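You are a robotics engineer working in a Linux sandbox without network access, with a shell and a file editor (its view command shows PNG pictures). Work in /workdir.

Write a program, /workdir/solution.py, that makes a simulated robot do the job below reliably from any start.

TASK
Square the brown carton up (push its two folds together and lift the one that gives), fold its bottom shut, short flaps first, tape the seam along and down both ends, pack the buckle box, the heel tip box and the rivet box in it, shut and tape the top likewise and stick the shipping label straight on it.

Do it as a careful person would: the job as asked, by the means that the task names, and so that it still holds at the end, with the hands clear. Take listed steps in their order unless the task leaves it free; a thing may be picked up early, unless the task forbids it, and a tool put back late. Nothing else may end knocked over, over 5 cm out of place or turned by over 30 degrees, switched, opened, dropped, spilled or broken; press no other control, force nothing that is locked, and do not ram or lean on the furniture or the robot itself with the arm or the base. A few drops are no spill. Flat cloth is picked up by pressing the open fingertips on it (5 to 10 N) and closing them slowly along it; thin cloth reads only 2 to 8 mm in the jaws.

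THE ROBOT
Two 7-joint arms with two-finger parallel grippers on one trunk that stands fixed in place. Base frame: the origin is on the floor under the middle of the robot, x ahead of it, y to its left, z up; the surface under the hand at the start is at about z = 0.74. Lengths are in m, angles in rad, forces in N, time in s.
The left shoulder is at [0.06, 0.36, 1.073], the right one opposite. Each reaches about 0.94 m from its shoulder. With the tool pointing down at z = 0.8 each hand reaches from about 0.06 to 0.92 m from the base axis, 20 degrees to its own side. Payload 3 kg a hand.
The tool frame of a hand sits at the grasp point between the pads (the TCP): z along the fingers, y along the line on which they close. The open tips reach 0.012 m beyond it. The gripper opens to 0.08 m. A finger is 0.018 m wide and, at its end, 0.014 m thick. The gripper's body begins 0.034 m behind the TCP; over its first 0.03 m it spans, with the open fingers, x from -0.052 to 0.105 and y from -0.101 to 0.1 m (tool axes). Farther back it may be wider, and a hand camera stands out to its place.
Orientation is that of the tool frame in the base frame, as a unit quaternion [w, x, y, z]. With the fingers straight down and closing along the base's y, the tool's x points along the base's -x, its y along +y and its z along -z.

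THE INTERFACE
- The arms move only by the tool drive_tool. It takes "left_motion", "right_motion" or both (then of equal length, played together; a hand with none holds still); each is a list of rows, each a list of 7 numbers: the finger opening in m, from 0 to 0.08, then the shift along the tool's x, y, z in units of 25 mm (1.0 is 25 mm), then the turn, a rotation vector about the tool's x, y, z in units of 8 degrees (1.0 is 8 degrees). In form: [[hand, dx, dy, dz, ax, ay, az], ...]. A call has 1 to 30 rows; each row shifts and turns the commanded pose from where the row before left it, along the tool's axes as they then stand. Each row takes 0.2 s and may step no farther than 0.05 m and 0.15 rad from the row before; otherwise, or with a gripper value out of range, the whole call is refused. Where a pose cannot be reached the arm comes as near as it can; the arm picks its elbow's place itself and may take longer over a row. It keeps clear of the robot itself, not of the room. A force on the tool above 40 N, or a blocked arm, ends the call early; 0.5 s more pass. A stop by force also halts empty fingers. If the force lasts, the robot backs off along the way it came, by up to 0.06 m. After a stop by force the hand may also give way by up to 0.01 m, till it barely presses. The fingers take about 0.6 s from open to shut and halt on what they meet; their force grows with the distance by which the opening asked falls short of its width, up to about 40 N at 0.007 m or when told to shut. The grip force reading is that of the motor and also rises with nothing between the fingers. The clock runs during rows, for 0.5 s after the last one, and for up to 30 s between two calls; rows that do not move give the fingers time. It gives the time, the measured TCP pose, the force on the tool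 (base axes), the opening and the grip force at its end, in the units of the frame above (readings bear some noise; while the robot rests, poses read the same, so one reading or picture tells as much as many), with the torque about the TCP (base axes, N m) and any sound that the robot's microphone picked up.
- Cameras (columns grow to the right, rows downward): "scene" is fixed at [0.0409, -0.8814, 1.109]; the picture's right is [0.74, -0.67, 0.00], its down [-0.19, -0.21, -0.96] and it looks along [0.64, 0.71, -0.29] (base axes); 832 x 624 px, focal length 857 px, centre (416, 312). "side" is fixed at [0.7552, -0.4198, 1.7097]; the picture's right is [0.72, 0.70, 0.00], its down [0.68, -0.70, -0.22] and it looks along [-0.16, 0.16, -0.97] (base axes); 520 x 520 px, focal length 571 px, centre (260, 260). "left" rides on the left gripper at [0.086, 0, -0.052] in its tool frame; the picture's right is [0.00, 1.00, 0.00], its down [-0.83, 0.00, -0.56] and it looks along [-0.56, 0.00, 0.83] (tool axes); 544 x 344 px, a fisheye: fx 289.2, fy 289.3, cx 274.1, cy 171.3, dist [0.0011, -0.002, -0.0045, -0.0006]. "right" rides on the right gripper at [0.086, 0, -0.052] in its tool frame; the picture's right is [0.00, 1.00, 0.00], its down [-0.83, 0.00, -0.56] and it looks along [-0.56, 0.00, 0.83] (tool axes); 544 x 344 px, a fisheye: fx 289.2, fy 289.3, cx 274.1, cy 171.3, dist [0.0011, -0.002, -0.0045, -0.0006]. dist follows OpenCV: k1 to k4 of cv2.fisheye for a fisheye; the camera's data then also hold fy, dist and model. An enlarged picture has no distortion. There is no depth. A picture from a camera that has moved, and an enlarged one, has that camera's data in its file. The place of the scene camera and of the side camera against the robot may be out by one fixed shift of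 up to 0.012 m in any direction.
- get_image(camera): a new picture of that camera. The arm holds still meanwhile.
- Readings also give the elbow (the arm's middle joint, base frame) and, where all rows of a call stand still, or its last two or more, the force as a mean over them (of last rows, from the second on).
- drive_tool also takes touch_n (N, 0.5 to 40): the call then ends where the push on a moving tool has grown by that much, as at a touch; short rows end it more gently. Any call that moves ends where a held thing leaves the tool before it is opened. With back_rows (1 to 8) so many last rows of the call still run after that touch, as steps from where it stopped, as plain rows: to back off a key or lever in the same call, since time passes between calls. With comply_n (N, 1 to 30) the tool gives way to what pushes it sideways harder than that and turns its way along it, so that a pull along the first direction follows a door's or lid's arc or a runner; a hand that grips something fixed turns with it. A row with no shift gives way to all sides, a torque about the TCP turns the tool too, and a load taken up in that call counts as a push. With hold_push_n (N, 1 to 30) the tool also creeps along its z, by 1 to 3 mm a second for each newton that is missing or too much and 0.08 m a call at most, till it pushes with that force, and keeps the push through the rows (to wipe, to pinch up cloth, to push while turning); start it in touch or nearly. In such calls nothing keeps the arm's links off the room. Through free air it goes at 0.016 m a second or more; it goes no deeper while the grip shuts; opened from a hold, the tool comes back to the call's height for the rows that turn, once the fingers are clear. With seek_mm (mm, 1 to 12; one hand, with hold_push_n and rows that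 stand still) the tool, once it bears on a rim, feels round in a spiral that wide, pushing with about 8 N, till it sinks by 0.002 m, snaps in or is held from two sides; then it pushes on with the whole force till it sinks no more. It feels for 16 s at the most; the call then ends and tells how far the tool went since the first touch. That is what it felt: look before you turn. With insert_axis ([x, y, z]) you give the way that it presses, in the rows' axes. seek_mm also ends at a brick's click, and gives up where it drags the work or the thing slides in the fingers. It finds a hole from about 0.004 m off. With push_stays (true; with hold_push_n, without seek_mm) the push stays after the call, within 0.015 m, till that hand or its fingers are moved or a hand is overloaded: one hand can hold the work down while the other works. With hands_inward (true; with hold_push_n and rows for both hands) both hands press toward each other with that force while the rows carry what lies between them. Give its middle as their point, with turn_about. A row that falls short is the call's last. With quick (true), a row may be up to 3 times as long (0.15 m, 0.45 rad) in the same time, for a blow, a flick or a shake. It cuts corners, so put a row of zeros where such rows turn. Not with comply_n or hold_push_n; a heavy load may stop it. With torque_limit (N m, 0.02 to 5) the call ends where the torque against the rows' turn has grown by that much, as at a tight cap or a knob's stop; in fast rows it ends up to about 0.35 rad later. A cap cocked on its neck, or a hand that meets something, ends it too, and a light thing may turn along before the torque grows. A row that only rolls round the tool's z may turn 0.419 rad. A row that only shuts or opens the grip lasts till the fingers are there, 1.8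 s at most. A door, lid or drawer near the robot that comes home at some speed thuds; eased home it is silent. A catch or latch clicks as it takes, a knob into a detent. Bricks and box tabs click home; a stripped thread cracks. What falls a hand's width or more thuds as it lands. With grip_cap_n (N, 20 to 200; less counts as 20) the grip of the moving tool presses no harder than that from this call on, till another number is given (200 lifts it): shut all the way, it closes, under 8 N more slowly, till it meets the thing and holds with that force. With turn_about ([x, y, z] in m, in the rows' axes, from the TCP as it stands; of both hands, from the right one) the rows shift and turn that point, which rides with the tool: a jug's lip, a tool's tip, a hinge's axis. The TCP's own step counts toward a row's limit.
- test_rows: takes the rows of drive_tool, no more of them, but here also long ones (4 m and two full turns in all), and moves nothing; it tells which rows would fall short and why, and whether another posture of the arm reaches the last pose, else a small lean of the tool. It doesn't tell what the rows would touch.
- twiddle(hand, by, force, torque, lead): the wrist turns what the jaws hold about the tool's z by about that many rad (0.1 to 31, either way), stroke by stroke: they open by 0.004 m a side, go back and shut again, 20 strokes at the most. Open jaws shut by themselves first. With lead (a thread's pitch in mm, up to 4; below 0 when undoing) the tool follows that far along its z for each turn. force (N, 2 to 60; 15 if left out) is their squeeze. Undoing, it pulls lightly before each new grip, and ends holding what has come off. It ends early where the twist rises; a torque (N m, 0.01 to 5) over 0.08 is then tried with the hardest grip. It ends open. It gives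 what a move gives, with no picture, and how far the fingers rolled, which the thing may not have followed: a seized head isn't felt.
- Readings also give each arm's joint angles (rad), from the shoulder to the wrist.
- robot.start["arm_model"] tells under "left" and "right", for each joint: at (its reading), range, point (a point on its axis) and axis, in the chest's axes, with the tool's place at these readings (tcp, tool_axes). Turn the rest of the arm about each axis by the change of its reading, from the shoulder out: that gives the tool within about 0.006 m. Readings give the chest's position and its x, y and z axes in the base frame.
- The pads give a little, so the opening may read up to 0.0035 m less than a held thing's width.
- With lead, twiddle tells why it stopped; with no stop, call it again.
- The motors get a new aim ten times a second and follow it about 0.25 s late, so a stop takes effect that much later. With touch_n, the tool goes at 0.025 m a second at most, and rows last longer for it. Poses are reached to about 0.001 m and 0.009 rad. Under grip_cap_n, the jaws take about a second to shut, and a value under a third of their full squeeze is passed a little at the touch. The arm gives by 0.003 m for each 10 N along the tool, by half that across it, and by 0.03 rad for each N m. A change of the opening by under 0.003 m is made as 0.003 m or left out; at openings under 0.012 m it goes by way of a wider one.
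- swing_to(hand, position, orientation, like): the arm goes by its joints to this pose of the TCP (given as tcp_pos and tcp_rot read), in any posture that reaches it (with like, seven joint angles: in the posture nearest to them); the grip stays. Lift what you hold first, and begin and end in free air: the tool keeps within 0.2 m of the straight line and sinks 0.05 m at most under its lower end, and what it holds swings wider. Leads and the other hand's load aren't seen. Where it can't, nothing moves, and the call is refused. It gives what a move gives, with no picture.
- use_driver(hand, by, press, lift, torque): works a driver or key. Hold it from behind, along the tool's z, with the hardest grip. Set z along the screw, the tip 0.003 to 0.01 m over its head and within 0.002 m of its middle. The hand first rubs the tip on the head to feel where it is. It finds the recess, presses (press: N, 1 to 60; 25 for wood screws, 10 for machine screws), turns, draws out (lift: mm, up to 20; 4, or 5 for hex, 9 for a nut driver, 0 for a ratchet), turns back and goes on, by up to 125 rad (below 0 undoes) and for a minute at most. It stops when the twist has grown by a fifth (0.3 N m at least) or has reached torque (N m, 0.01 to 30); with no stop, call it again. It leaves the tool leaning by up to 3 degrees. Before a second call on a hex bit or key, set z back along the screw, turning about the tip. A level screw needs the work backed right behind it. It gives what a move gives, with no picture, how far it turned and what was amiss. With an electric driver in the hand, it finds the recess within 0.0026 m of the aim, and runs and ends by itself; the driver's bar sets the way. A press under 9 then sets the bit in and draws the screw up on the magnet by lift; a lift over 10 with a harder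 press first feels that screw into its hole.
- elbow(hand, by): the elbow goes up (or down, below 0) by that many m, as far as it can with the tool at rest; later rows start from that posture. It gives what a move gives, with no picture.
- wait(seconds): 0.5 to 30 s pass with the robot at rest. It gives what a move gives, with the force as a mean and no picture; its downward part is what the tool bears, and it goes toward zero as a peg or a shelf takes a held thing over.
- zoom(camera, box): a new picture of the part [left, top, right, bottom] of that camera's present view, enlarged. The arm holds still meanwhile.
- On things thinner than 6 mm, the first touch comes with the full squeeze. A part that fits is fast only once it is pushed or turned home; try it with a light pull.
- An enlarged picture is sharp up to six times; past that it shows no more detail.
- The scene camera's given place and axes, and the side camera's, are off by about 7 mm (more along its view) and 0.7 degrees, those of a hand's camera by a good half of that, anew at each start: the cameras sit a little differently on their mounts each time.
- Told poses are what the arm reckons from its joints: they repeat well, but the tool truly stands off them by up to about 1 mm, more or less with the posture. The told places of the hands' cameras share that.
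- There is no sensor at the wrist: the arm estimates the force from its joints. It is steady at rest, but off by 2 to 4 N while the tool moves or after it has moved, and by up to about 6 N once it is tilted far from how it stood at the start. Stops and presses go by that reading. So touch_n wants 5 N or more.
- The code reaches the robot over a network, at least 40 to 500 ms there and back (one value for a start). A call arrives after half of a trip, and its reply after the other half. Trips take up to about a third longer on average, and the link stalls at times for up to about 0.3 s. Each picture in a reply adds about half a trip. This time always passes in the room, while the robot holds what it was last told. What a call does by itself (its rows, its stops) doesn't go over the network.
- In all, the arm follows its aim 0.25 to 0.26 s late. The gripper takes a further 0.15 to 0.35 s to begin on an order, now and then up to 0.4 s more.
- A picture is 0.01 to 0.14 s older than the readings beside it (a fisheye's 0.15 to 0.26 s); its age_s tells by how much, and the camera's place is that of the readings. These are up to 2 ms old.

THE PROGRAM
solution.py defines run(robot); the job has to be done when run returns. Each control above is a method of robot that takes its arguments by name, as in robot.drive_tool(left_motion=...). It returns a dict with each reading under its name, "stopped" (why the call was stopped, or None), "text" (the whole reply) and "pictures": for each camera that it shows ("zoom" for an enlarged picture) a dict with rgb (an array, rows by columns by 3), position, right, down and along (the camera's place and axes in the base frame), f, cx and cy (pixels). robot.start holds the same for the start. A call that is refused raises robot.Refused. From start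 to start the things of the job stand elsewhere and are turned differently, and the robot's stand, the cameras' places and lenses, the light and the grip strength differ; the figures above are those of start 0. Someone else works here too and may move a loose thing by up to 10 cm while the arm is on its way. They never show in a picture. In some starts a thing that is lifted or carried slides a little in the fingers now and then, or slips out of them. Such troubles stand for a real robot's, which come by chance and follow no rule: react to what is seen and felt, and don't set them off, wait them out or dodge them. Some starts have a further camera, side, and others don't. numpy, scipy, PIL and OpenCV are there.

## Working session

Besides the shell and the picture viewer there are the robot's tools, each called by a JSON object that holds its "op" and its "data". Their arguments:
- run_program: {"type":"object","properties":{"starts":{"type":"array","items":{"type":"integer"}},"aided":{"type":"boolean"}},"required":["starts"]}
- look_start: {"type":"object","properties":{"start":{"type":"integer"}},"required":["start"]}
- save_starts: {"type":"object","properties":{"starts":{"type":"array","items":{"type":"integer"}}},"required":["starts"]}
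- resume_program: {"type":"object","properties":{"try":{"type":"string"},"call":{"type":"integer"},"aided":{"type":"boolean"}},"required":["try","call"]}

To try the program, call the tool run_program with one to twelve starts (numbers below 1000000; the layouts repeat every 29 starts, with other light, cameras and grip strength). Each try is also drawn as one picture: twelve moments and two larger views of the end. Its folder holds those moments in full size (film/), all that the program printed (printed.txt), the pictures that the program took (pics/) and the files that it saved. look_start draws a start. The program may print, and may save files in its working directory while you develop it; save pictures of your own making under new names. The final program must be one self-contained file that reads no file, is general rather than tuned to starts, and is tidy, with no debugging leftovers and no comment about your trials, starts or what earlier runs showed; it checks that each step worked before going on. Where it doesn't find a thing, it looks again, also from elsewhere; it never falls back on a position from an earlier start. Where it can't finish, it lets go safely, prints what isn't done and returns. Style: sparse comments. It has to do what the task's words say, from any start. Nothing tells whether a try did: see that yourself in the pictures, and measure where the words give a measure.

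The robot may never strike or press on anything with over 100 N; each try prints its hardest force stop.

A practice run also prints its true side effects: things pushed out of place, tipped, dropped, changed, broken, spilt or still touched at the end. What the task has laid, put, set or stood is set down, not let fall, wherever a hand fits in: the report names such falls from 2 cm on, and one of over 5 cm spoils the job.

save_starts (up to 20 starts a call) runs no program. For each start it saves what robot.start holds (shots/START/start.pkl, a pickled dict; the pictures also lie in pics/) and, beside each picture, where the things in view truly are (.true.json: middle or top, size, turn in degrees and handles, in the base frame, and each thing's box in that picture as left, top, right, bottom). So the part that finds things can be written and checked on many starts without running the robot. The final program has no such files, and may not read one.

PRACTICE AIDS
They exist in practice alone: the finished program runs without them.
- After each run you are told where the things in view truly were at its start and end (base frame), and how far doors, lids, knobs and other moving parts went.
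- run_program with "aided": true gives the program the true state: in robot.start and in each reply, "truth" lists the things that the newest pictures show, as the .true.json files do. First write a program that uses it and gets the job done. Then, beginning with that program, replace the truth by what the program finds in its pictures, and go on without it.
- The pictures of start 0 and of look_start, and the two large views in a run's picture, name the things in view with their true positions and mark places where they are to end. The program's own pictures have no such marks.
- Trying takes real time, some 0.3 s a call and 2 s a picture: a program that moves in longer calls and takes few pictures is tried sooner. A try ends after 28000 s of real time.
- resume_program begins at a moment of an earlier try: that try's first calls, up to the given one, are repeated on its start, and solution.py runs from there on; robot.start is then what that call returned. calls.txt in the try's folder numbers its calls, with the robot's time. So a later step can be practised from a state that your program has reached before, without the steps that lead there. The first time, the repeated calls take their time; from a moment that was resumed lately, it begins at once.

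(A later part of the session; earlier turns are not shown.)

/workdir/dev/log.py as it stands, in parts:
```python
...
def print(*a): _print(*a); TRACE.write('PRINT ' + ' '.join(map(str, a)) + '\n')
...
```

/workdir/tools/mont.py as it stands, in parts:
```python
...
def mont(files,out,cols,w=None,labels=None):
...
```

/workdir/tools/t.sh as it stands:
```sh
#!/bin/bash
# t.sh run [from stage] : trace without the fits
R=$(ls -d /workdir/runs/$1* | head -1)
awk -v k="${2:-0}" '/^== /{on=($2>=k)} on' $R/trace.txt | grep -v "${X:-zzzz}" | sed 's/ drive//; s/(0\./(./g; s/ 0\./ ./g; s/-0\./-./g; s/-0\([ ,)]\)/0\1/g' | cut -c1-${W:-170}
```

```bash
cd /workdir; p() { awk -v a=$2 -v b=$3 '$1>=a && $1<=b' runs/057_start$1/trace.txt | sed 's/ drive//; s/(0\./(./g; s/ 0\./ ./g; s/-0\./-./g; s/ t90 w90 B:[0-9,]* T:[-0-9,]*//; s/ L([^)]*) F([^)]*) w[0-9.]*//; s/^\([0-9]*\) [0-9]*s [a-z_]*:/\1 /; s/SOUND heard://' ; }; echo 21; p 21 140 165 | grep -v ' 215 '; echo 24; p 24 131 144; p 24 204 211; echo 16;  p 16 124 143 | grep -v ' 215 '; grep -h 'grasp_force' runs/057_start4/printed.txt | head -2
```

```text
21
140 1238 R(.731 -.258 1.053) F(2 1 2) w22.0 T-.12 C(.559 -.343 .864) y1
141 1224 R(.713 -.259 1.053) F(6 1 1) w22.0 T-.91 C(.559 -.343 .864) y1  rip
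142 1224 R(.712 -.259 1.053) F(8 1 2) w22.0 T-.83 C(.559 -.343 .864) y1
143 1224 R(.710 -.259 1.053) F(8 0 1) w22.3 T-.86 C(.559 -.343 .864) y1
144 1224 R(.709 -.259 1.053) F(9 1 1) w22.3 T-1.09 C(.559 -.343 .864) y1
145 1242 R(.701 -.259 1.105) F(3 0 2) w22.0 T-.17 C(.559 -.343 .864) y1  rip, rip
146 1247 R(.668 -.258 1.100) F(5 -0 12) w22.0 T0.26 C(.559 -.343 .864) y1  rip, rip
147 1248 R(.668 -.259 1.100) F(4 -0 12) w22.0 T0.44 C(.559 -.343 .864) y1
148 1249 R(.519 -.260 1.111) F(4 0 10) w22.0 T-.55 C(.559 -.343 .864) y1  rip, rip, rip, rip
149 1249 R(.378 -.261 1.080) F(2 -1 10) w22.0 T-.99 C(.559 -.343 .864) y1  rip, rip, rip
150 1249 R(.348 -.262 1.067) F(5 0 8) w22.3 T-.99 C(.559 -.343 .864) y1  rip
151 1251 R(.347 -.262 1.067) F(3 0 9) w22.3 T-.99 C(.559 -.343 .864) y1
154 1253 R(.315 -.262 1.054) F(2 0 1) w22.0 T-.02 C(.559 -.344 .864) y1
155 1224 R(.322 -.263 1.057) F(2 0 1) w22.0 T-.22 C(.559 -.344 .864) y1
156 1224 R(.325 -.262 1.057) F(0 0 1) w22.0 T0.21 C(.559 -.344 .864) y1
157 1224 R(.329 -.262 1.056) F(-1 -1 2) w22.3 T0.61 C(.560 -.344 .864) y1  rip
158 1224 R(.330 -.261 1.056) F(-1 -0 2) w22.3 T0.51 C(.560 -.344 .864) y1
159 1224 R(.332 -.261 1.057) F(-2 0 2) w22.6 T0.57 C(.561 -.344 .864) y1
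160 1224 R(.334 -.261 1.057) F(-2 0 1) w22.9 T0.66 C(.561 -.344 .864) y1
161 1224 R(.335 -.262 1.057) F(-1 -1 1) w22.9 T0.49 C(.561 -.344 .864) y1
162 1224 R(.338 -.262 1.056) F(-1 -0 1) w23.2 T0.65 C(.561 -.344 .864) y1
163 849 C(.565 -.344 .864) y1
164 720 C(.565 -.344 .864) y1
165 852 R(.339 -.262 1.157) F(1 0 1) w23.2 T-.05 C(.566 -.344 .864) y1  snap
24
131 1238 R(.744 -.173 1.052) F(-0 1 -2) w22.0 T0.16 C(.573 -.259 .864) y1
132 1224 R(.727 -.174 1.052) F(4 1 -3) w22.0 T-.46 C(.573 -.259 .864) y1
133 1224 R(.724 -.174 1.052) F(5 1 -2) w22.0 T-.54 C(.573 -.259 .864) y1
134 1224 R(.722 -.174 1.052) F(5 0 -2) w22.4 T-.48 C(.573 -.259 .864) y1
135 1224 R(.720 -.174 1.051) F(4 0 -3) w22.7 T-.40 C(.573 -.259 .864) y1
136 1224 R(.716 -.174 1.052) F(4 1 -2) w22.7 T-.64 C(.573 -.259 .864) y1
137 1224 R(.715 -.174 1.052) F(4 0 -3) w23.1 T-.64 C(.573 -.259 .864) y1
138 1224 R(.714 -.175 1.052) F(4 2 -2) w23.1 T-.58 C(.573 -.259 .864) y1
139 1224 R(.712 -.174 1.052) F(4 2 -3) w23.4 T-.46 C(.573 -.259 .864) y1
140 849 C(.573 -.256 .864) y4
141 720 C(.557 -.248 .864) y9
142 852 R(.710 -.173 1.152) F(-1 0 -2) w22.0 T0.45 C(.557 -.248 .864) y9
143 816 R(.602 -.681 .790) F(-2 1 -0) w22.0 T-.13 C(.557 -.248 .864) y9
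144 817 R(.602 -.681 .773) F(-0 1 2) w22.0 T-.11 C(.557 -.248 .864) y9
204 799 R(.603 -.682 .801) F(-1 1 2) w59.8 C(.549 -.246 .864) y6
205 800 R(.603 -.681 .770) F(-1 1 2) w59.8 C(.549 -.246 .864) y6
206 800 R(.603 -.682 .771) F(-1 0 1) w22.0 C(.549 -.246 .864) y6
207 800 R(.603 -.682 .771) F(-1 -0 1) w22.0 C(.549 -.246 .864) y6
208 803 R(.603 -.682 .800) F(-0 2 -3) w22.0 C(.549 -.246 .864) y6
209 720 R(.604 -.682 1.001) F(-0 0 -4) w22.0 T0.10 C(.549 -.246 .864) y6
210 1238 R(.610 -.535 1.040) F(0 2 2) w0.0 T0.07 C(.549 -.246 .864) y6 STOP row 6 (right hand): the held thing left the tool; the commanded pose i  thud
211 849 R(.610 -.535 1.041) F(-0 2 2) w19.9 C(.548 -.244 .864) y6
16
124 803 R(.507 -.549 .801) F(1 -1 -4) w22.1 C(.571 -.253 .864) y0
125 720 R(.508 -.548 1.002) F(1 -2 -5) w22.1 T0.26 C(.571 -.253 .864) y0
126 1238 R(.742 -.171 1.053) F(-2 -0 -5) w22.1 T-.16 C(.571 -.253 .864) y0
127 1224 R(.726 -.172 1.052) F(4 1 -4) w22.1 T-1.19 C(.571 -.253 .864) y0  rip
128 1242 R(.718 -.171 1.106) F(-2 0 3) w22.1 T0.05 C(.571 -.253 .864) y0  rip, rip
129 1247 R(.685 -.171 1.101) F(-1 0 7) w22.1 T0.35 C(.571 -.253 .864) y0  rip, rip
130 1248 R(.685 -.171 1.101) F(-2 -1 8) w22.1 T0.44 C(.571 -.253 .864) y0
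131 1249 R(.536 -.171 1.112) F(-2 0 7) w22.1 T-.52 C(.571 -.253 .864) y0  rip, rip, rip
132 1249 R(.395 -.172 1.082) F(-2 -1 7) w21.8 T-1.17 C(.571 -.253 .864) y0  rip, rip, rip, rip
133 1249 R(.365 -.172 1.069) F(-2 -1 6) w21.8 T-1.07 C(.571 -.253 .864) y0
134 1251 R(.365 -.172 1.069) F(-3 -0 5) w21.8 T-1.11 C(.571 -.253 .864) y0
138 1253 R(.332 -.172 1.054) F(-2 0 -5) w22.1 T0.09 C(.571 -.254 .864) y0  rip
139 1224 R(.338 -.172 1.058) F(-5 -1 -5) w22.1 T0.49 C(.571 -.254 .864) y0  rip
140 1224 R(.341 -.172 1.058) F(-8 -0 -4) w22.1 T0.75 C(.573 -.254 .864) y1
141 1224 R(.342 -.172 1.058) F(-8 -0 -4) w22.1 T0.73 C(.573 -.254 .864) y1
142 1224 R(.344 -.171 1.057) F(-7 -0 -5) w22.1 T0.75 C(.574 -.254 .864) y1
143 1224 R(.345 -.172 1.057) F(-9 -0 -4) w22.1 T0.82 C(.574 -.254 .864) y1
```

```bash
cd /workdir && p() { awk -v a=$2 -v b=$3 '$1>=a && $1<=b' runs/057_start$1/trace.txt | sed 's/ drive//; s/(0\./(./g; s/ 0\./ ./g; s/-0\./-./g; s/ t90 w90 B:[0-9,]* T:[-0-9,]*//; s/ L([^)]*) F([^)]*) w[0-9.]*//; s/^\([0-9]*\) [0-9]*s [a-z_]*:/\1 /; s/SOUND heard://' ; }; p 24 164 173; cat > tools/th.py <<'E'
# th.py run : where things moved
import sys,pickle,glob,numpy as np
for d in sorted(glob.glob('/workdir/runs/'+sys.argv[1]+'*')):
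    last={}; print(d.split('/')[-1])
    for n,w,T,H in pickle.load(open(d+'/things.pkl','rb')):
        for k,(c,y,t) in T.items():
            if len(sys.argv)>2 and sys.argv[2] not in k: continue
            if k in last and (np.linalg.norm(np.subtract(c,last[k][0]))>0.004 or abs((y or 0)-(last[k][1] or 0))>3):
                if len(sys.argv)>3 and not int(sys.argv[3])<=n<=int(sys.argv[4]): pass
                else: print(' ',n,w,k,last[k][0],'->',c,y,t)
            last[k]=(c,y,t)
E
python3 tools/th.py 057_start24 gun; ls runs/057_start24/film
```

```text
164 1238 R(.715 -.145 1.052) F(-0 0 -2) w22.0 T0.27 C(.557 -.248 .864) y9
165 1224 R(.699 -.147 1.052) F(4 1 -4) w22.0 T-.32 C(.557 -.248 .864) y9
166 1224 R(.696 -.147 1.051) F(4 2 -3) w22.0 T-.57 C(.557 -.248 .864) y9
167 1224 R(.695 -.148 1.052) F(4 2 -3) w22.0 T-.53 C(.557 -.248 .864) y9
168 1224 R(.694 -.148 1.052) F(4 1 -3) w22.4 T-.62 C(.557 -.248 .864) y9
169 1242 R(.687 -.148 1.105) F(0 0 -2) w22.0 T0.25 C(.557 -.248 .864) y10
170 1247 R(.655 -.154 1.096) F(-0 0 -1) w22.0 T0.19 C(.557 -.248 .864) y10
171 1248 C(.549 -.243 .864) y6 t90 w91 B:89,89,53,83 T:0,,,1
172 1249 R(.508 -.179 1.109) F(1 0 1) w22.0 T0.12 C(.550 -.244 .864) y6 t90 w91 B:89,89,53,84 T:0,,,0
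173 1249 R(.368 -.202 1.079) F(-1 2 5) w22.0 T-.15 C(.549 -.244 .864) y6 t90 w91 B:90,90,53,90 T:0,,,0
057_start24
  128 pick:803 red tape gun [0.645, -0.67, 0.769] -> [0.644, -0.67, 0.791] -9.0 9
  129 rise:720 red tape gun [0.644, -0.67, 0.791] -> [0.643, -0.67, 0.985] -9.0 20
  130 tape_seam:1238 red tape gun [0.643, -0.67, 0.985] -> [0.76, -0.154, 1.063] 95.0 110
  131 tape_seam:1238 red tape gun [0.76, -0.154, 1.063] -> [0.76, -0.155, 1.013] 96.0 110
  132 roll_onto_wall:1224 red tape gun [0.76, -0.155, 1.013] -> [0.744, -0.156, 1.014] 92.0 110
  140 let_go:849 red tape gun [0.732, -0.157, 1.014] -> [0.73, -0.157, 1.013] 83.0 109
  141 rise:720 red tape gun [0.73, -0.157, 1.013] -> [0.726, -0.156, 1.01] 98.0 109
  142 let_go:852 red tape gun [0.726, -0.156, 1.01] -> [0.726, -0.156, 1.111] 98.0 109
  143 put_gun:816 red tape gun [0.726, -0.156, 1.111] -> [0.648, -0.67, 0.783] -9.0 6
  144 put_gun:817 red tape gun [0.648, -0.67, 0.783] -> [0.649, -0.671, 0.769] -9.0 0
  161 pick:803 red tape gun [0.648, -0.672, 0.769] -> [0.649, -0.673, 0.799] -9.0 1
  162 rise:720 red tape gun [0.649, -0.673, 0.799] -> [0.645, -0.672, 0.985] -9.0 20
  163 tape_seam:1238 red tape gun [0.645, -0.672, 0.985] -> [0.728, -0.125, 1.063] 105.0 109
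  164 tape_seam:1238 red tape gun [0.728, -0.125, 1.063] -> [0.728, -0.125, 1.013] 106.0 110
  165 roll_onto_wall:1224 red tape gun [0.728, -0.125, 1.013] -> [0.713, -0.127, 1.013] 102.0 110
  169 tape_seam:1242 red tape gun [0.709, -0.128, 1.013] -> [0.698, -0.129, 1.064] 116.0 109
  170 tape_seam:1247 red tape gun [0.698, -0.129, 1.064] -> [0.662, -0.136, 1.054] 125.0 109
  172 tape_seam:1249 red tape gun [0.662, -0.135, 1.055] -> [0.532, -0.157, 1.075] 65.0 110
  173 tape_seam:1249 red tape gun [0.532, -0.157, 1.075] -> [0.404, -0.178, 1.062] 38.0 105
  174 tape_seam:1249 red tape gun [0.404, -0.178, 1.062] -> [0.376, -0.183, 1.054] 36.0 104
  178 tape_seam:1253 red tape gun [0.376, -0.183, 1.054] -> [0.343, -0.189, 1.039] 35.0 103
  179 roll_onto_wall:1224 red tape gun [0.343, -0.189, 1.039] -> [0.35, -0.188, 1.044] 35.0 103
  180 roll_onto_wall:1224 red tape gun [0.35, -0.188, 1.044] -> [0.354, -0.187, 1.043] 35.0 103
  189 let_go:852 red tape gun [0.366, -0.185, 1.039] -> [0.365, -0.185, 1.139] 37.0 104
  190 put_gun:816 red tape gun [0.365, -0.185, 1.139] -> [0.647, -0.671, 0.783] -9.0 6
  191 put_gun:817 red tape gun [0.647, -0.671, 0.783] -> [0.648, -0.671, 0.769] -9.0 0
  208 pick:803 red tape gun [0.648, -0.671, 0.769] -> [0.647, -0.671, 0.798] -9.0 0
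  209 rise:720 red tape gun [0.647, -0.671, 0.798] -> [0.645, -0.671, 0.983] -9.0 21
  212 rise:720 red tape gun [0.645, -0.671, 0.983] -> [0.513, -0.561, 0.769] -13.0 0
00_0s.png
01_23s.png
02_41s.png
03_67s.png
04_99s.png
05_128s.png
06_157s.png
07_200s.png
08_254s.png
09_318s.png
10_380s.png
11_462s.png
```

View /workdir/runs/057_start24/film.png

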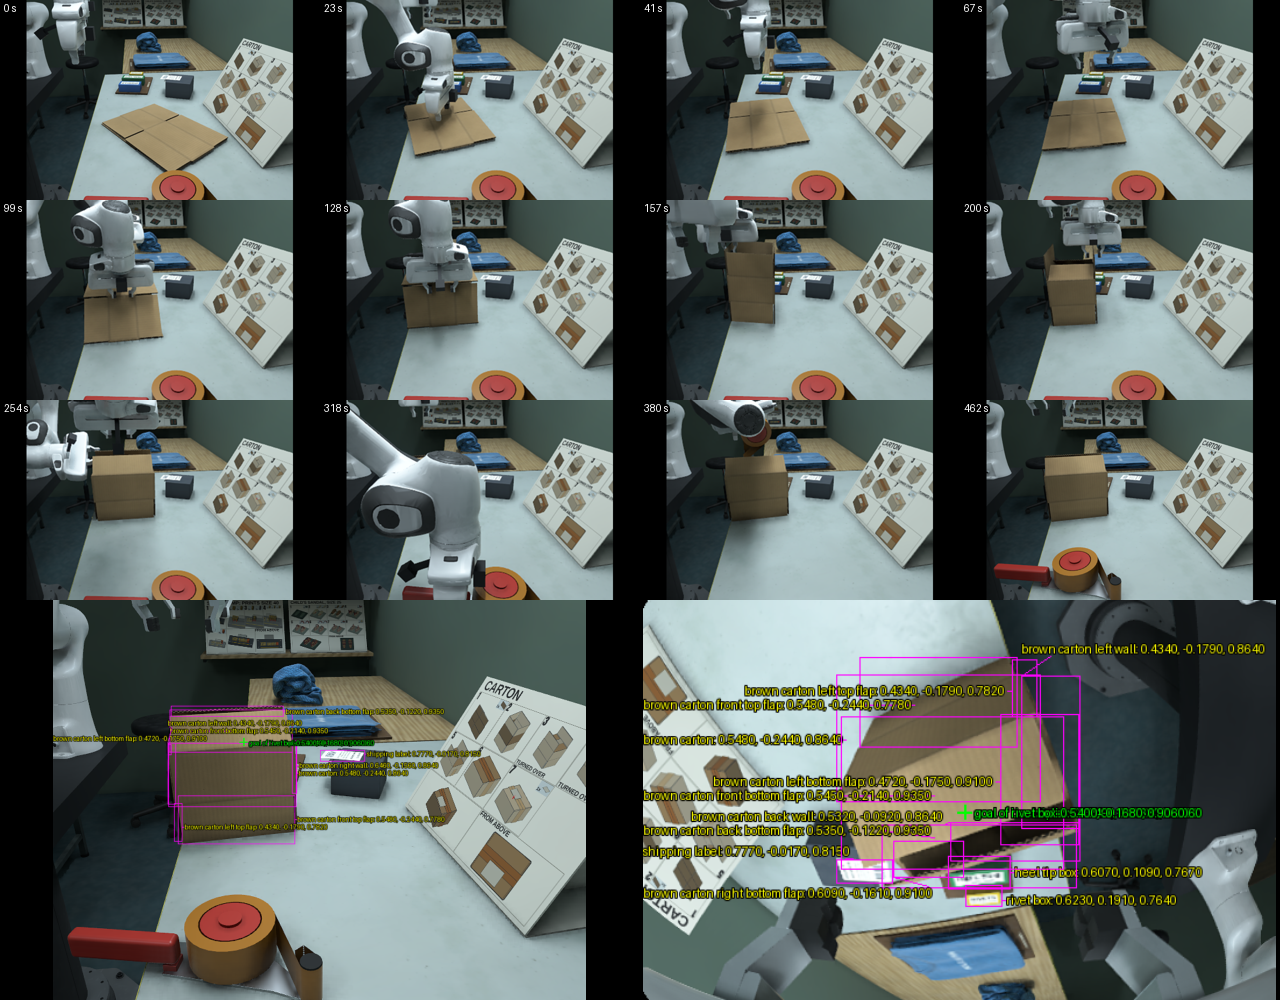

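```bash
cd /workdir && cat > tools/inhand.py <<'E'
# inhand.py run name hand : pose of a thing in the tool frame while held
import sys,pickle,glob,numpy as np
from scipy.spatial.transform import Rotation as Ro
name,hand=sys.argv[2],sys.argv[3]
for d in sorted(glob.glob('/workdir/runs/'+sys.argv[1]+'*')):
    out=[];last=None
    for n,w,T,H in pickle.load(open(d+'/things.pkl','rb')):
        k=[k for k in T if name in k]
        if not k or hand not in H: continue
        c,y,t=T[k[0]]; p,q,wd=H[hand]; R=Ro.from_quat([*q[1:],q[0]]).as_matrix(); v=R.T@(np.subtract(c,p))*1000
        if np.linalg.norm(v)<90 and wd<0.056:
            if last is None or np.linalg.norm(v-last)>2.5: out.append(f"{n}{w[:4]}({v[0]:.0f},{v[1]:.0f},{v[2]:.0f})"); last=v
        else: last=None
    print(d.split('/')[-1],' '.join(out))
E
python3 tools/inhand.py 057 gun right; python3 tools/inhand.py 057_start16 buckle left;  python3 tools/inhand.py 057_start16 heel left; python3 tools/inhand.py 057_start16 rivet left; python3 - <<'E'
import json,glob
for f in glob.glob('/workdir/shots/0/pics/*.true.json'):
    for t in json.load(open(f))['things']:
        if 'gun' in t['name']: print(t); break
E
```

```text
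057_start13 16pick(-45,18,0) 131pick(-40,17,3)
057_start15 16pick(-48,18,0)
057_start16 16pick(-46,18,0) 122pick(-44,18,2)
057_start21 135pick(-43,17,3) 161roll(-45,15,3) 166put_(-44,17,6) 187pick(-44,18,3) 198roll(-42,20,4) 200tape(-43,17,4) 216roll(-46,15,4) 221put_(-46,17,7) 222put_(-46,17,5) 242pick(-44,17,2) 267roll(-46,15,2) 270roll(-47,13,3) 274put_(-45,17,6) 275put_(-46,17,3)
057_start24 126pick(-42,17,2) 128pick(-41,17,8) 129rise(-38,17,16) 136roll(-37,20,17) 141rise(-40,17,17) 143put_(-44,18,8) 144put_(-45,18,4) 159pick(-42,17,2) 162rise(-39,17,16) 184roll(-41,15,17) 190put_(-44,17,8) 191put_(-44,17,4) 206pick(-43,17,2) 209rise(-40,17,18)
057_start4 16pick(-43,18,-0) 127pick(-42,19,2) 139tape(-44,17,3) 154roll(-44,14,2) 160put_(-44,18,3) 177pick(-43,18,3) 181tape(-43,17,7) 196roll(-45,15,7) 200roll(-46,13,6) 205put_(-45,19,7) 206put_(-45,18,4) 223pick(-44,18,3) 226rise(-41,18,19) 234roll(-41,21,20) 236let_(-43,17,19) 239put_(-46,18,8) 240put_(-47,19,5)
057_start16 194pick(0,-1,19)
057_start16 216pick(0,0,19)
057_start16 216pick(-0,-86,22) 238pick(-1,0,16)
```

```bash
cd /workdir
W=150 tools/t.sh 057_start15 1 | sed -n '8,40p' | sed 's/ t[0-9]* w[0-9]* B:.*//' | grep -v 'rise:\|put_gun\|pick:'; python3 - <<'E'
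import pickle,glob
L=pickle.load(open('/workdir/runs/057_start16/log.pkl','rb')); fs=sorted(f for f in glob.glob('/workdir/runs/057_start16/pics/*.png') if '/000_' not in f)
c=[f for e,f in zip(L,fs) if e['where'].startswith('contents')]; print(c)
import sys; sys.path.insert(0,'/workdir/tools'); from mont import mont
g=sorted(f for f in glob.glob('/workdir/runs/057_start15/pics/*.png') if '/000_' not in f)
mont(c[:3]+['/workdir/runs/057_start15/film/'+f for f in sorted(__import__('os').listdir('/workdir/runs/057_start15/film'))[6:9]],'/workdir/v/m.png',3,430)
E
```

```text
23 30s find_tube:859 L(.483 -.128 1.048) F(-1 0 0) w80.1 R(.483 -.361 1.047) F(-1 -2 2) w80.1 C(.494 -.224 .742) y-16
   fit find_tube (.5649 -.2450) (-16.6 .8) m0.92
26 32s drag_flat:898 L(.470 .085 1.081) F(0 0 2) w80.1 R(.565 -.245 .949) F(1 -1 2) w80.1 C(.494 -.224 .742) y-16
27 34s drag_flat:899 R(.565 -.245 .765) F(-6 -2 14) w80.1 C(.495 -.224 .742) y-16
28 38s drag_flat:900 R(.525 -.210 .780) F(0 1 0) w80.1 C(.461 -.172 .742) y-32
30 43s find_tube:859 L(.444 -.093 1.048) F(1 0 0) w80.1 R(.443 -.328 1.047) F(-3 -1 1) w80.1 C(.461 -.172 .742) y-32
   fit find_tube (.5073 -.1369) (-123.4 -.5) m0.40
   fit find_tube (.5180 -.1775) (-121.2 29.2) m0.30
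   fit find_tube (.5184 -.2298) (-121.5 60.6) m0.34
   fit find_tube (.4726 -.1881) (-122.2 98.4) m0.26
33 46s find_tube:859 L(.370 -.081 1.089) F(1 0 1) w80.1 R(.369 -.340 1.088) F(-1 0 3) w80.1 C(.461 -.172 .742) y-32
   fit find_tube (.5052 -.1349) (-122.4 -1.6) m0.48
   fit find_tube (.4933 -.1747) (-120.7 34.3) m0.28
   fit find_tube (.4813 -.2105) (-121.8 57.6) m0.30
   fit find_tube (.4667 -.1988) (-121.9 88.3) m0.33
36 50s find_tube:859 L(.512 -.057 1.064) F(-1 -2 1) w80.1 R(.511 -.364 1.063) F(-2 0 2) w80.1 C(.461 -.172 .742) y-32
   fit find_tube (.5965 -.1948) (-121.1 .7) m0.35
   fit find_tube (.5255 -.2543) (-122.9 42.4) m0.33
   fit find_tube (.5394 -.2392) (-122.2 62.7) m0.30
   fit find_tube (.5542 -.2714) (-121.4 76.9) m0.27
PRINT FAILED 1 square_up: Trouble('the carton was not found') at square_up:987 lay_flat_ready:917 find_tube:874
== end after call 38
['/workdir/runs/057_start16/pics/247_right.png', '/workdir/runs/057_start16/pics/270_right.png', '/workdir/runs/057_start16/pics/294_right.png', '/workdir/runs/057_start16/pics/341_right.png', '/workdir/runs/057_start16/pics/388_right.png', '/workdir/runs/057_start16/pics/435_right.png']
```

View /workdir/v/m.png

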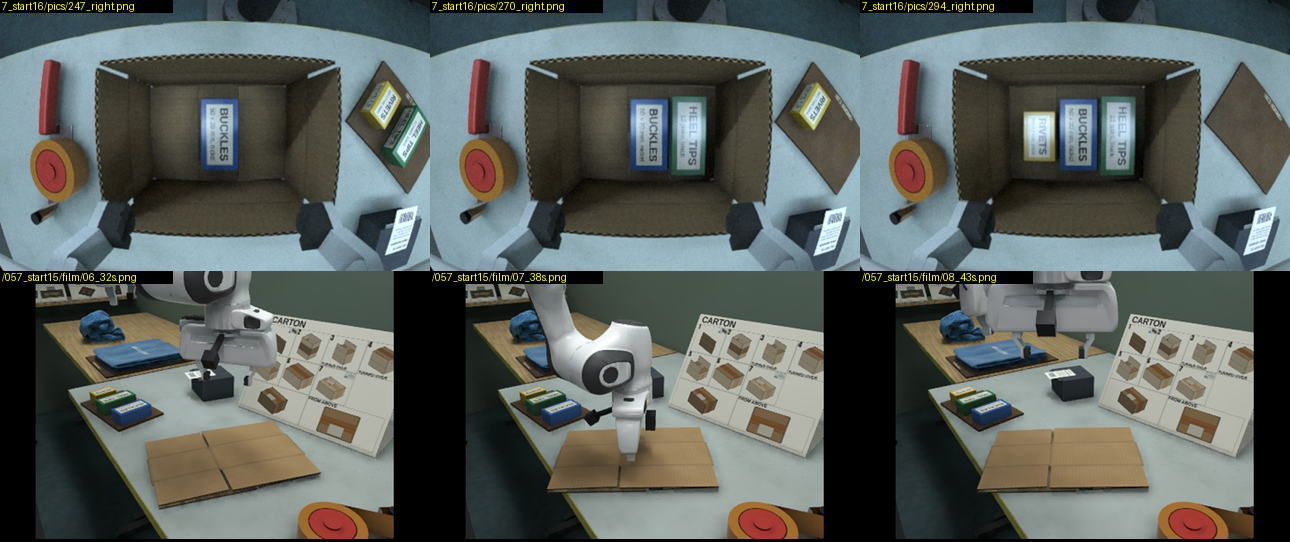

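```bash
cd /workdir && wc -l src/*.py && cat build.sh && cat src/a_core.py
```

```text
  247 src/a_core.py
  233 src/b_sight.py
  128 src/c_things.py
   82 src/d_poses.py
  163 src/e_job.py
  240 src/f_square.py
  202 src/g_shut.py
  147 src/h_pack.py
 1442 total
#!/bin/bash
# build.sh [last stage] [run stage] : development build; build.sh final
cd /workdir
if [ "$1" = final ]; then cat src/*.py > solution.py; python3 -m py_compile solution.py; exit; fi
python3 - "$@" <<'PY'
import sys,glob,base64,pickle
a=sys.argv[1:]; s=''.join(open(f).read() for f in sorted(glob.glob('src/*.py')))+open('dev/log.py').read()
s+=f"LAST = {int(a[0]) if a else 99}\n"
if len(a)>1:
    b=open(f'runs/{a[1]}/state_{int(a[2]):02d}.pkl','rb').read(); b=pickle.dumps((int(a[3]),*pickle.loads(b)[1:])) if len(a)>3 else b; s+=f"RESUME = {base64.b64encode(b)!r}\n"; print('resume',a[1],'call',pickle.loads(b)[1])
else: s+="RESUME = None\n"
open('solution.py','w').write(s); compile(s,'solution.py','exec')
PY
"""Sets up a flat carton, tapes its bottom, packs three boxes, tapes its top and labels it."""
from collections import namedtuple
from contextlib import suppress

import cv2
import numpy as np
from scipy.optimize import least_squares
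from scipy.spatial.transform import Rotation

X, Y, Z = np.eye(3)
DOWN = np.diag([-1.0, 1.0, -1.0])
TABLE = 0.74
SHOULDER = {'left': np.array([0.06, 0.36, 1.073]), 'right': np.array([0.06, -0.36, 1.073])}
SIDE = {'left': 1, 'right': -1}
LENS = np.array([0.086, 0.0, -0.052])
LENS_TILT = 34.0
TIP = 0.012
REACH = 0.7


class Trouble(Exception):
    """A step did not come out as it should."""


class Slipped(Trouble):
    """A held thing has left the fingers."""


# ---------------------------------------------------------------- geometry

def vec(*a):
    return np.array(a, float)


def unit(v):
    return np.asarray(v, float) / np.linalg.norm(v)


def sin(deg):
    return np.sin(np.radians(deg))


def cos(deg):
    return np.cos(np.radians(deg))


def wrap(deg, period=360):
    return (deg + period / 2) % period - period / 2


def bearing(v):
    return np.degrees(np.arctan2(v[1], v[0]))


def heading(deg):
    return vec(cos(deg), sin(deg), 0)


def at(p, z):
    return vec(p[0], p[1], z)


def span(a, b):
    return np.linalg.norm(np.subtract(a[:2], b[:2]))


def rot(axis, deg):
    return Rotation.from_rotvec(unit(axis) * np.radians(deg)).as_matrix()


def rotvec(R):
    return Rotation.from_matrix(R).as_rotvec()


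def turned(v):
    return Rotation.from_rotvec(v).as_matrix()


def tool(fingers, camera):
    """Tool axes with the fingers along one direction and the camera toward another."""
    z = unit(fingers)
    x = unit(camera - z * (camera @ z))
    return np.column_stack([x, np.cross(z, x), z])


def steps(a, b, size):
    return np.linspace(a, b, int(np.ceil(abs(b - a) / size)) + 1)[1:]


def lean_and_roll(hand, p, R):
    """Splits tool axes into a lean from the vertical and a roll within the wrist's range."""
    axis = np.cross(-Z, R[:, 2])
    size = np.linalg.norm(axis)
    lean = axis * np.arctan2(size, -R[2, 2]) / size if size > 1e-9 else np.zeros(3)
    roll = bearing((turned(-lean) @ R @ DOWN)[:, 0])
    middle = bearing(p - SHOULDER[hand]) - 45 * SIDE[hand]
    return lean, middle + wrap(roll - middle)


# ---------------------------------------------------------------- arms

Pose = namedtuple('Pose', 'p R w step about', defaults=(None, None, None, 0.048, np.zeros(3)))
Pose.__doc__ = 'A way point: place, axes, opening, length of a row, and the point of the tool that moves straight.'


def stretch(hand, pose):
    """How far the arm is stretched in a pose, as the wrist's distance from the shoulder."""
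    z = pose.R[:, 2]
    arm = pose.p - 0.207 * z - SHOULDER[hand]
    return np.hypot(arm @ z, np.linalg.norm(np.cross(arm, z)) - 0.088)


class Arms:
    """Plays way points on the two arms and keeps their latest readings."""

    def __init__(self, robot):
        self.robot = robot
        self.reply = robot.start
        self.aim = {h: Pose(*self.pose(h), min(self.width(h), 0.08)) for h in SIDE}

    def pose(self, hand):
        w, x, y, z = self.reply[hand + '_tcp_rot']
        return np.array(self.reply[hand + '_tcp_pos']), Rotation.from_quat([x, y, z, w]).as_matrix()

    def width(self, hand):
        return self.reply[hand + '_width']

    def force(self, hand):
        return np.array(self.reply[hand + '_contact_force'])

    def torque(self, hand):
        return np.array(self.reply[hand + '_ft_torque'])

    def wait(self, seconds):
        self.reply = self.robot.wait(seconds=seconds)

    @staticmethod
    def leg(hand, a, b):
        """The way from pose a to pose b as a function of its fraction, and the rows that it takes."""
        lean_a, roll_a = lean_and_roll(hand, a.p, a.R)
        lean_b, roll_b = lean_and_roll(hand, b.p, b.R)
        if abs(wrap(roll_b - roll_a)) < 30:
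            roll_b = roll_a + wrap(roll_b - roll_a)

        def way(f):
            R = turned(lean_a + (lean_b - lean_a) * f) @ rot(Z, roll_a + (roll_b - roll_a) * f) @ DOWN
            return Pose((a.p + a.R @ b.about) * (1 - f) + (b.p + b.R @ b.about) * f - R @ b.about, R, b.w)

        pairs = [(way(f), way(f + 0.01)) for f in (0, 0.25, 0.5, 0.75, 0.99)]
        rows = max(max(np.linalg.norm(q.p - p.p) / b.step, np.linalg.norm(rotvec(p.R.T @ q.R)) / 0.14) for p, q in pairs)
        return way, max(1, int(np.ceil(rows * 100 - 1e-6)))

    def move(self, left=(), right=(), **options):
        """Takes each hand through its way points, leg by leg together. Returns why it stopped, if it did."""
        plans = {h: [way] if isinstance(way, Pose) else list(way) for h, way in zip(SIDE, (left, right)) if len(way)}
        rows = {h: [self.aim[h]] for h in plans}
        for k in range(max(map(len, plans.values()))):
            legs = {}
            for h, plan in plans.items():
                last = rows[h][-1]
                goal = plan[k] if k < len(plan) else Pose()
                legs[h] = self.leg(h, last, Pose(*(a if b is None else b for a, b in zip(last, goal))))
            count = max(n for _, n in legs.values())
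            for h, (way, _) in legs.items():
                rows[h] += [way((i + 1) / count) for i in range(count)]
        for first in range(0, len(rows[h]) - 1, 30):
            stopped = self.play({h: poses[first:first + 31] for h, poses in rows.items()}, options)
            if stopped:
                return stopped
        return None

    def play(self, rows, options):
        motion = {}
        for h, poses in rows.items():
            motion[h + '_motion'] = [
                [float(b.w), *(a.R.T @ (b.p - a.p) / 0.025).tolist(), *(rotvec(a.R.T @ b.R) / np.radians(8)).tolist()]
                for a, b in zip(poses, poses[1:])]
        self.reply = self.robot.drive_tool(**motion, **options)
        stopped = self.reply['stopped']
        short = []
        for h, poses in rows.items():
            p, R = self.pose(h)
            self.aim[h] = poses[-1]
            missed = np.linalg.norm(p - poses[-1].p) > 0.022 or np.linalg.norm(rotvec(R.T @ poses[-1].R)) > 0.12
            if stopped or missed:
                self.aim[h] = Pose(p, R, poses[-1].w)
            if missed and not stopped:
                short.append(h)
        if stopped and 'left the tool' in stopped:
            raise Slipped('a held thing slipped out')
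        if short:
            raise Trouble(f'the {short[0]} arm fell short')
        if stopped and 'touch_n' not in options:
            raise Trouble(stopped)
        return stopped

    def one(self, hand, *way, **options):
        return self.move(**{hand: way}, **options)

    def both(self, way_of, **options):
        return self.move(**{hand: way_of(hand) for hand in SIDE}, **options)

    def shifted(self, hand, by, **more):
        return Pose(self.aim[hand].p + by, **more)

    def lag(self, hand):
        return self.aim[hand].p - self.pose(hand)[0]

    def bear(self, force, **ways):
        """Pushes each hand on along its way, by a few millimetres at the most, till it bears with a force."""
        for _ in range(4):
            missing = force + np.mean([self.force(hand) @ way for hand, way in ways.items()])
            if missing < 1.5:
                return
            self.move(**{hand: self.shifted(hand, way * min(0.0004 * missing, 0.003)) for hand, way in ways.items()})
        raise Trouble('the carton is not where it was seen')

    def pinch(self, hand, force):
        """Shuts the fingers and returns how wide the thing between them is."""
        self.one(hand, Pose(w=0.0), grip_cap_n=force)
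        self.one(hand, Pose())
        return self.width(hand)


def view_pose(lens, azimuth, pitch):
    """Tool pose that puts the hand's camera at a place, looking along an azimuth and pitched below level."""
    R = rot(Z, azimuth) @ rot(Y, pitch - 90 + LENS_TILT) @ DOWN
    return Pose(lens - R @ LENS, R)


def view_of(hand, target, distance, azimuth, pitch):
    """A pose for looking at a target, flatter and from farther off where the arm would not reach."""
    while True:
        pose = view_pose(target - distance * (heading(azimuth) * cos(pitch) - Z * sin(pitch)), azimuth, pitch)
        if stretch(hand, pose) < REACH or pitch < 38:
            return pose
        distance *= sin(pitch) / sin(pitch - 2)
        pitch -= 2


def kept_aside(hand, pose, y):
    """The pose shifted, if need be, so that the hand and wrist stay on their own side of a line."""
    tips = np.array([[x, side, z] for x, side, z in ((0, 0.105, -0.035), (0, 0.105, -0.11), (0.06, 0.06, -0.22))])
    points = pose.p + np.vstack([tips * (a, b, 1) for a in (-1, 1) for b in (-1, 1)]) @ pose.R.T
    return pose._replace(p=pose.p + Y * SIDE[hand] * max(0, 0.035 - np.min((points[:, 1] - y) * SIDE[hand])))
```

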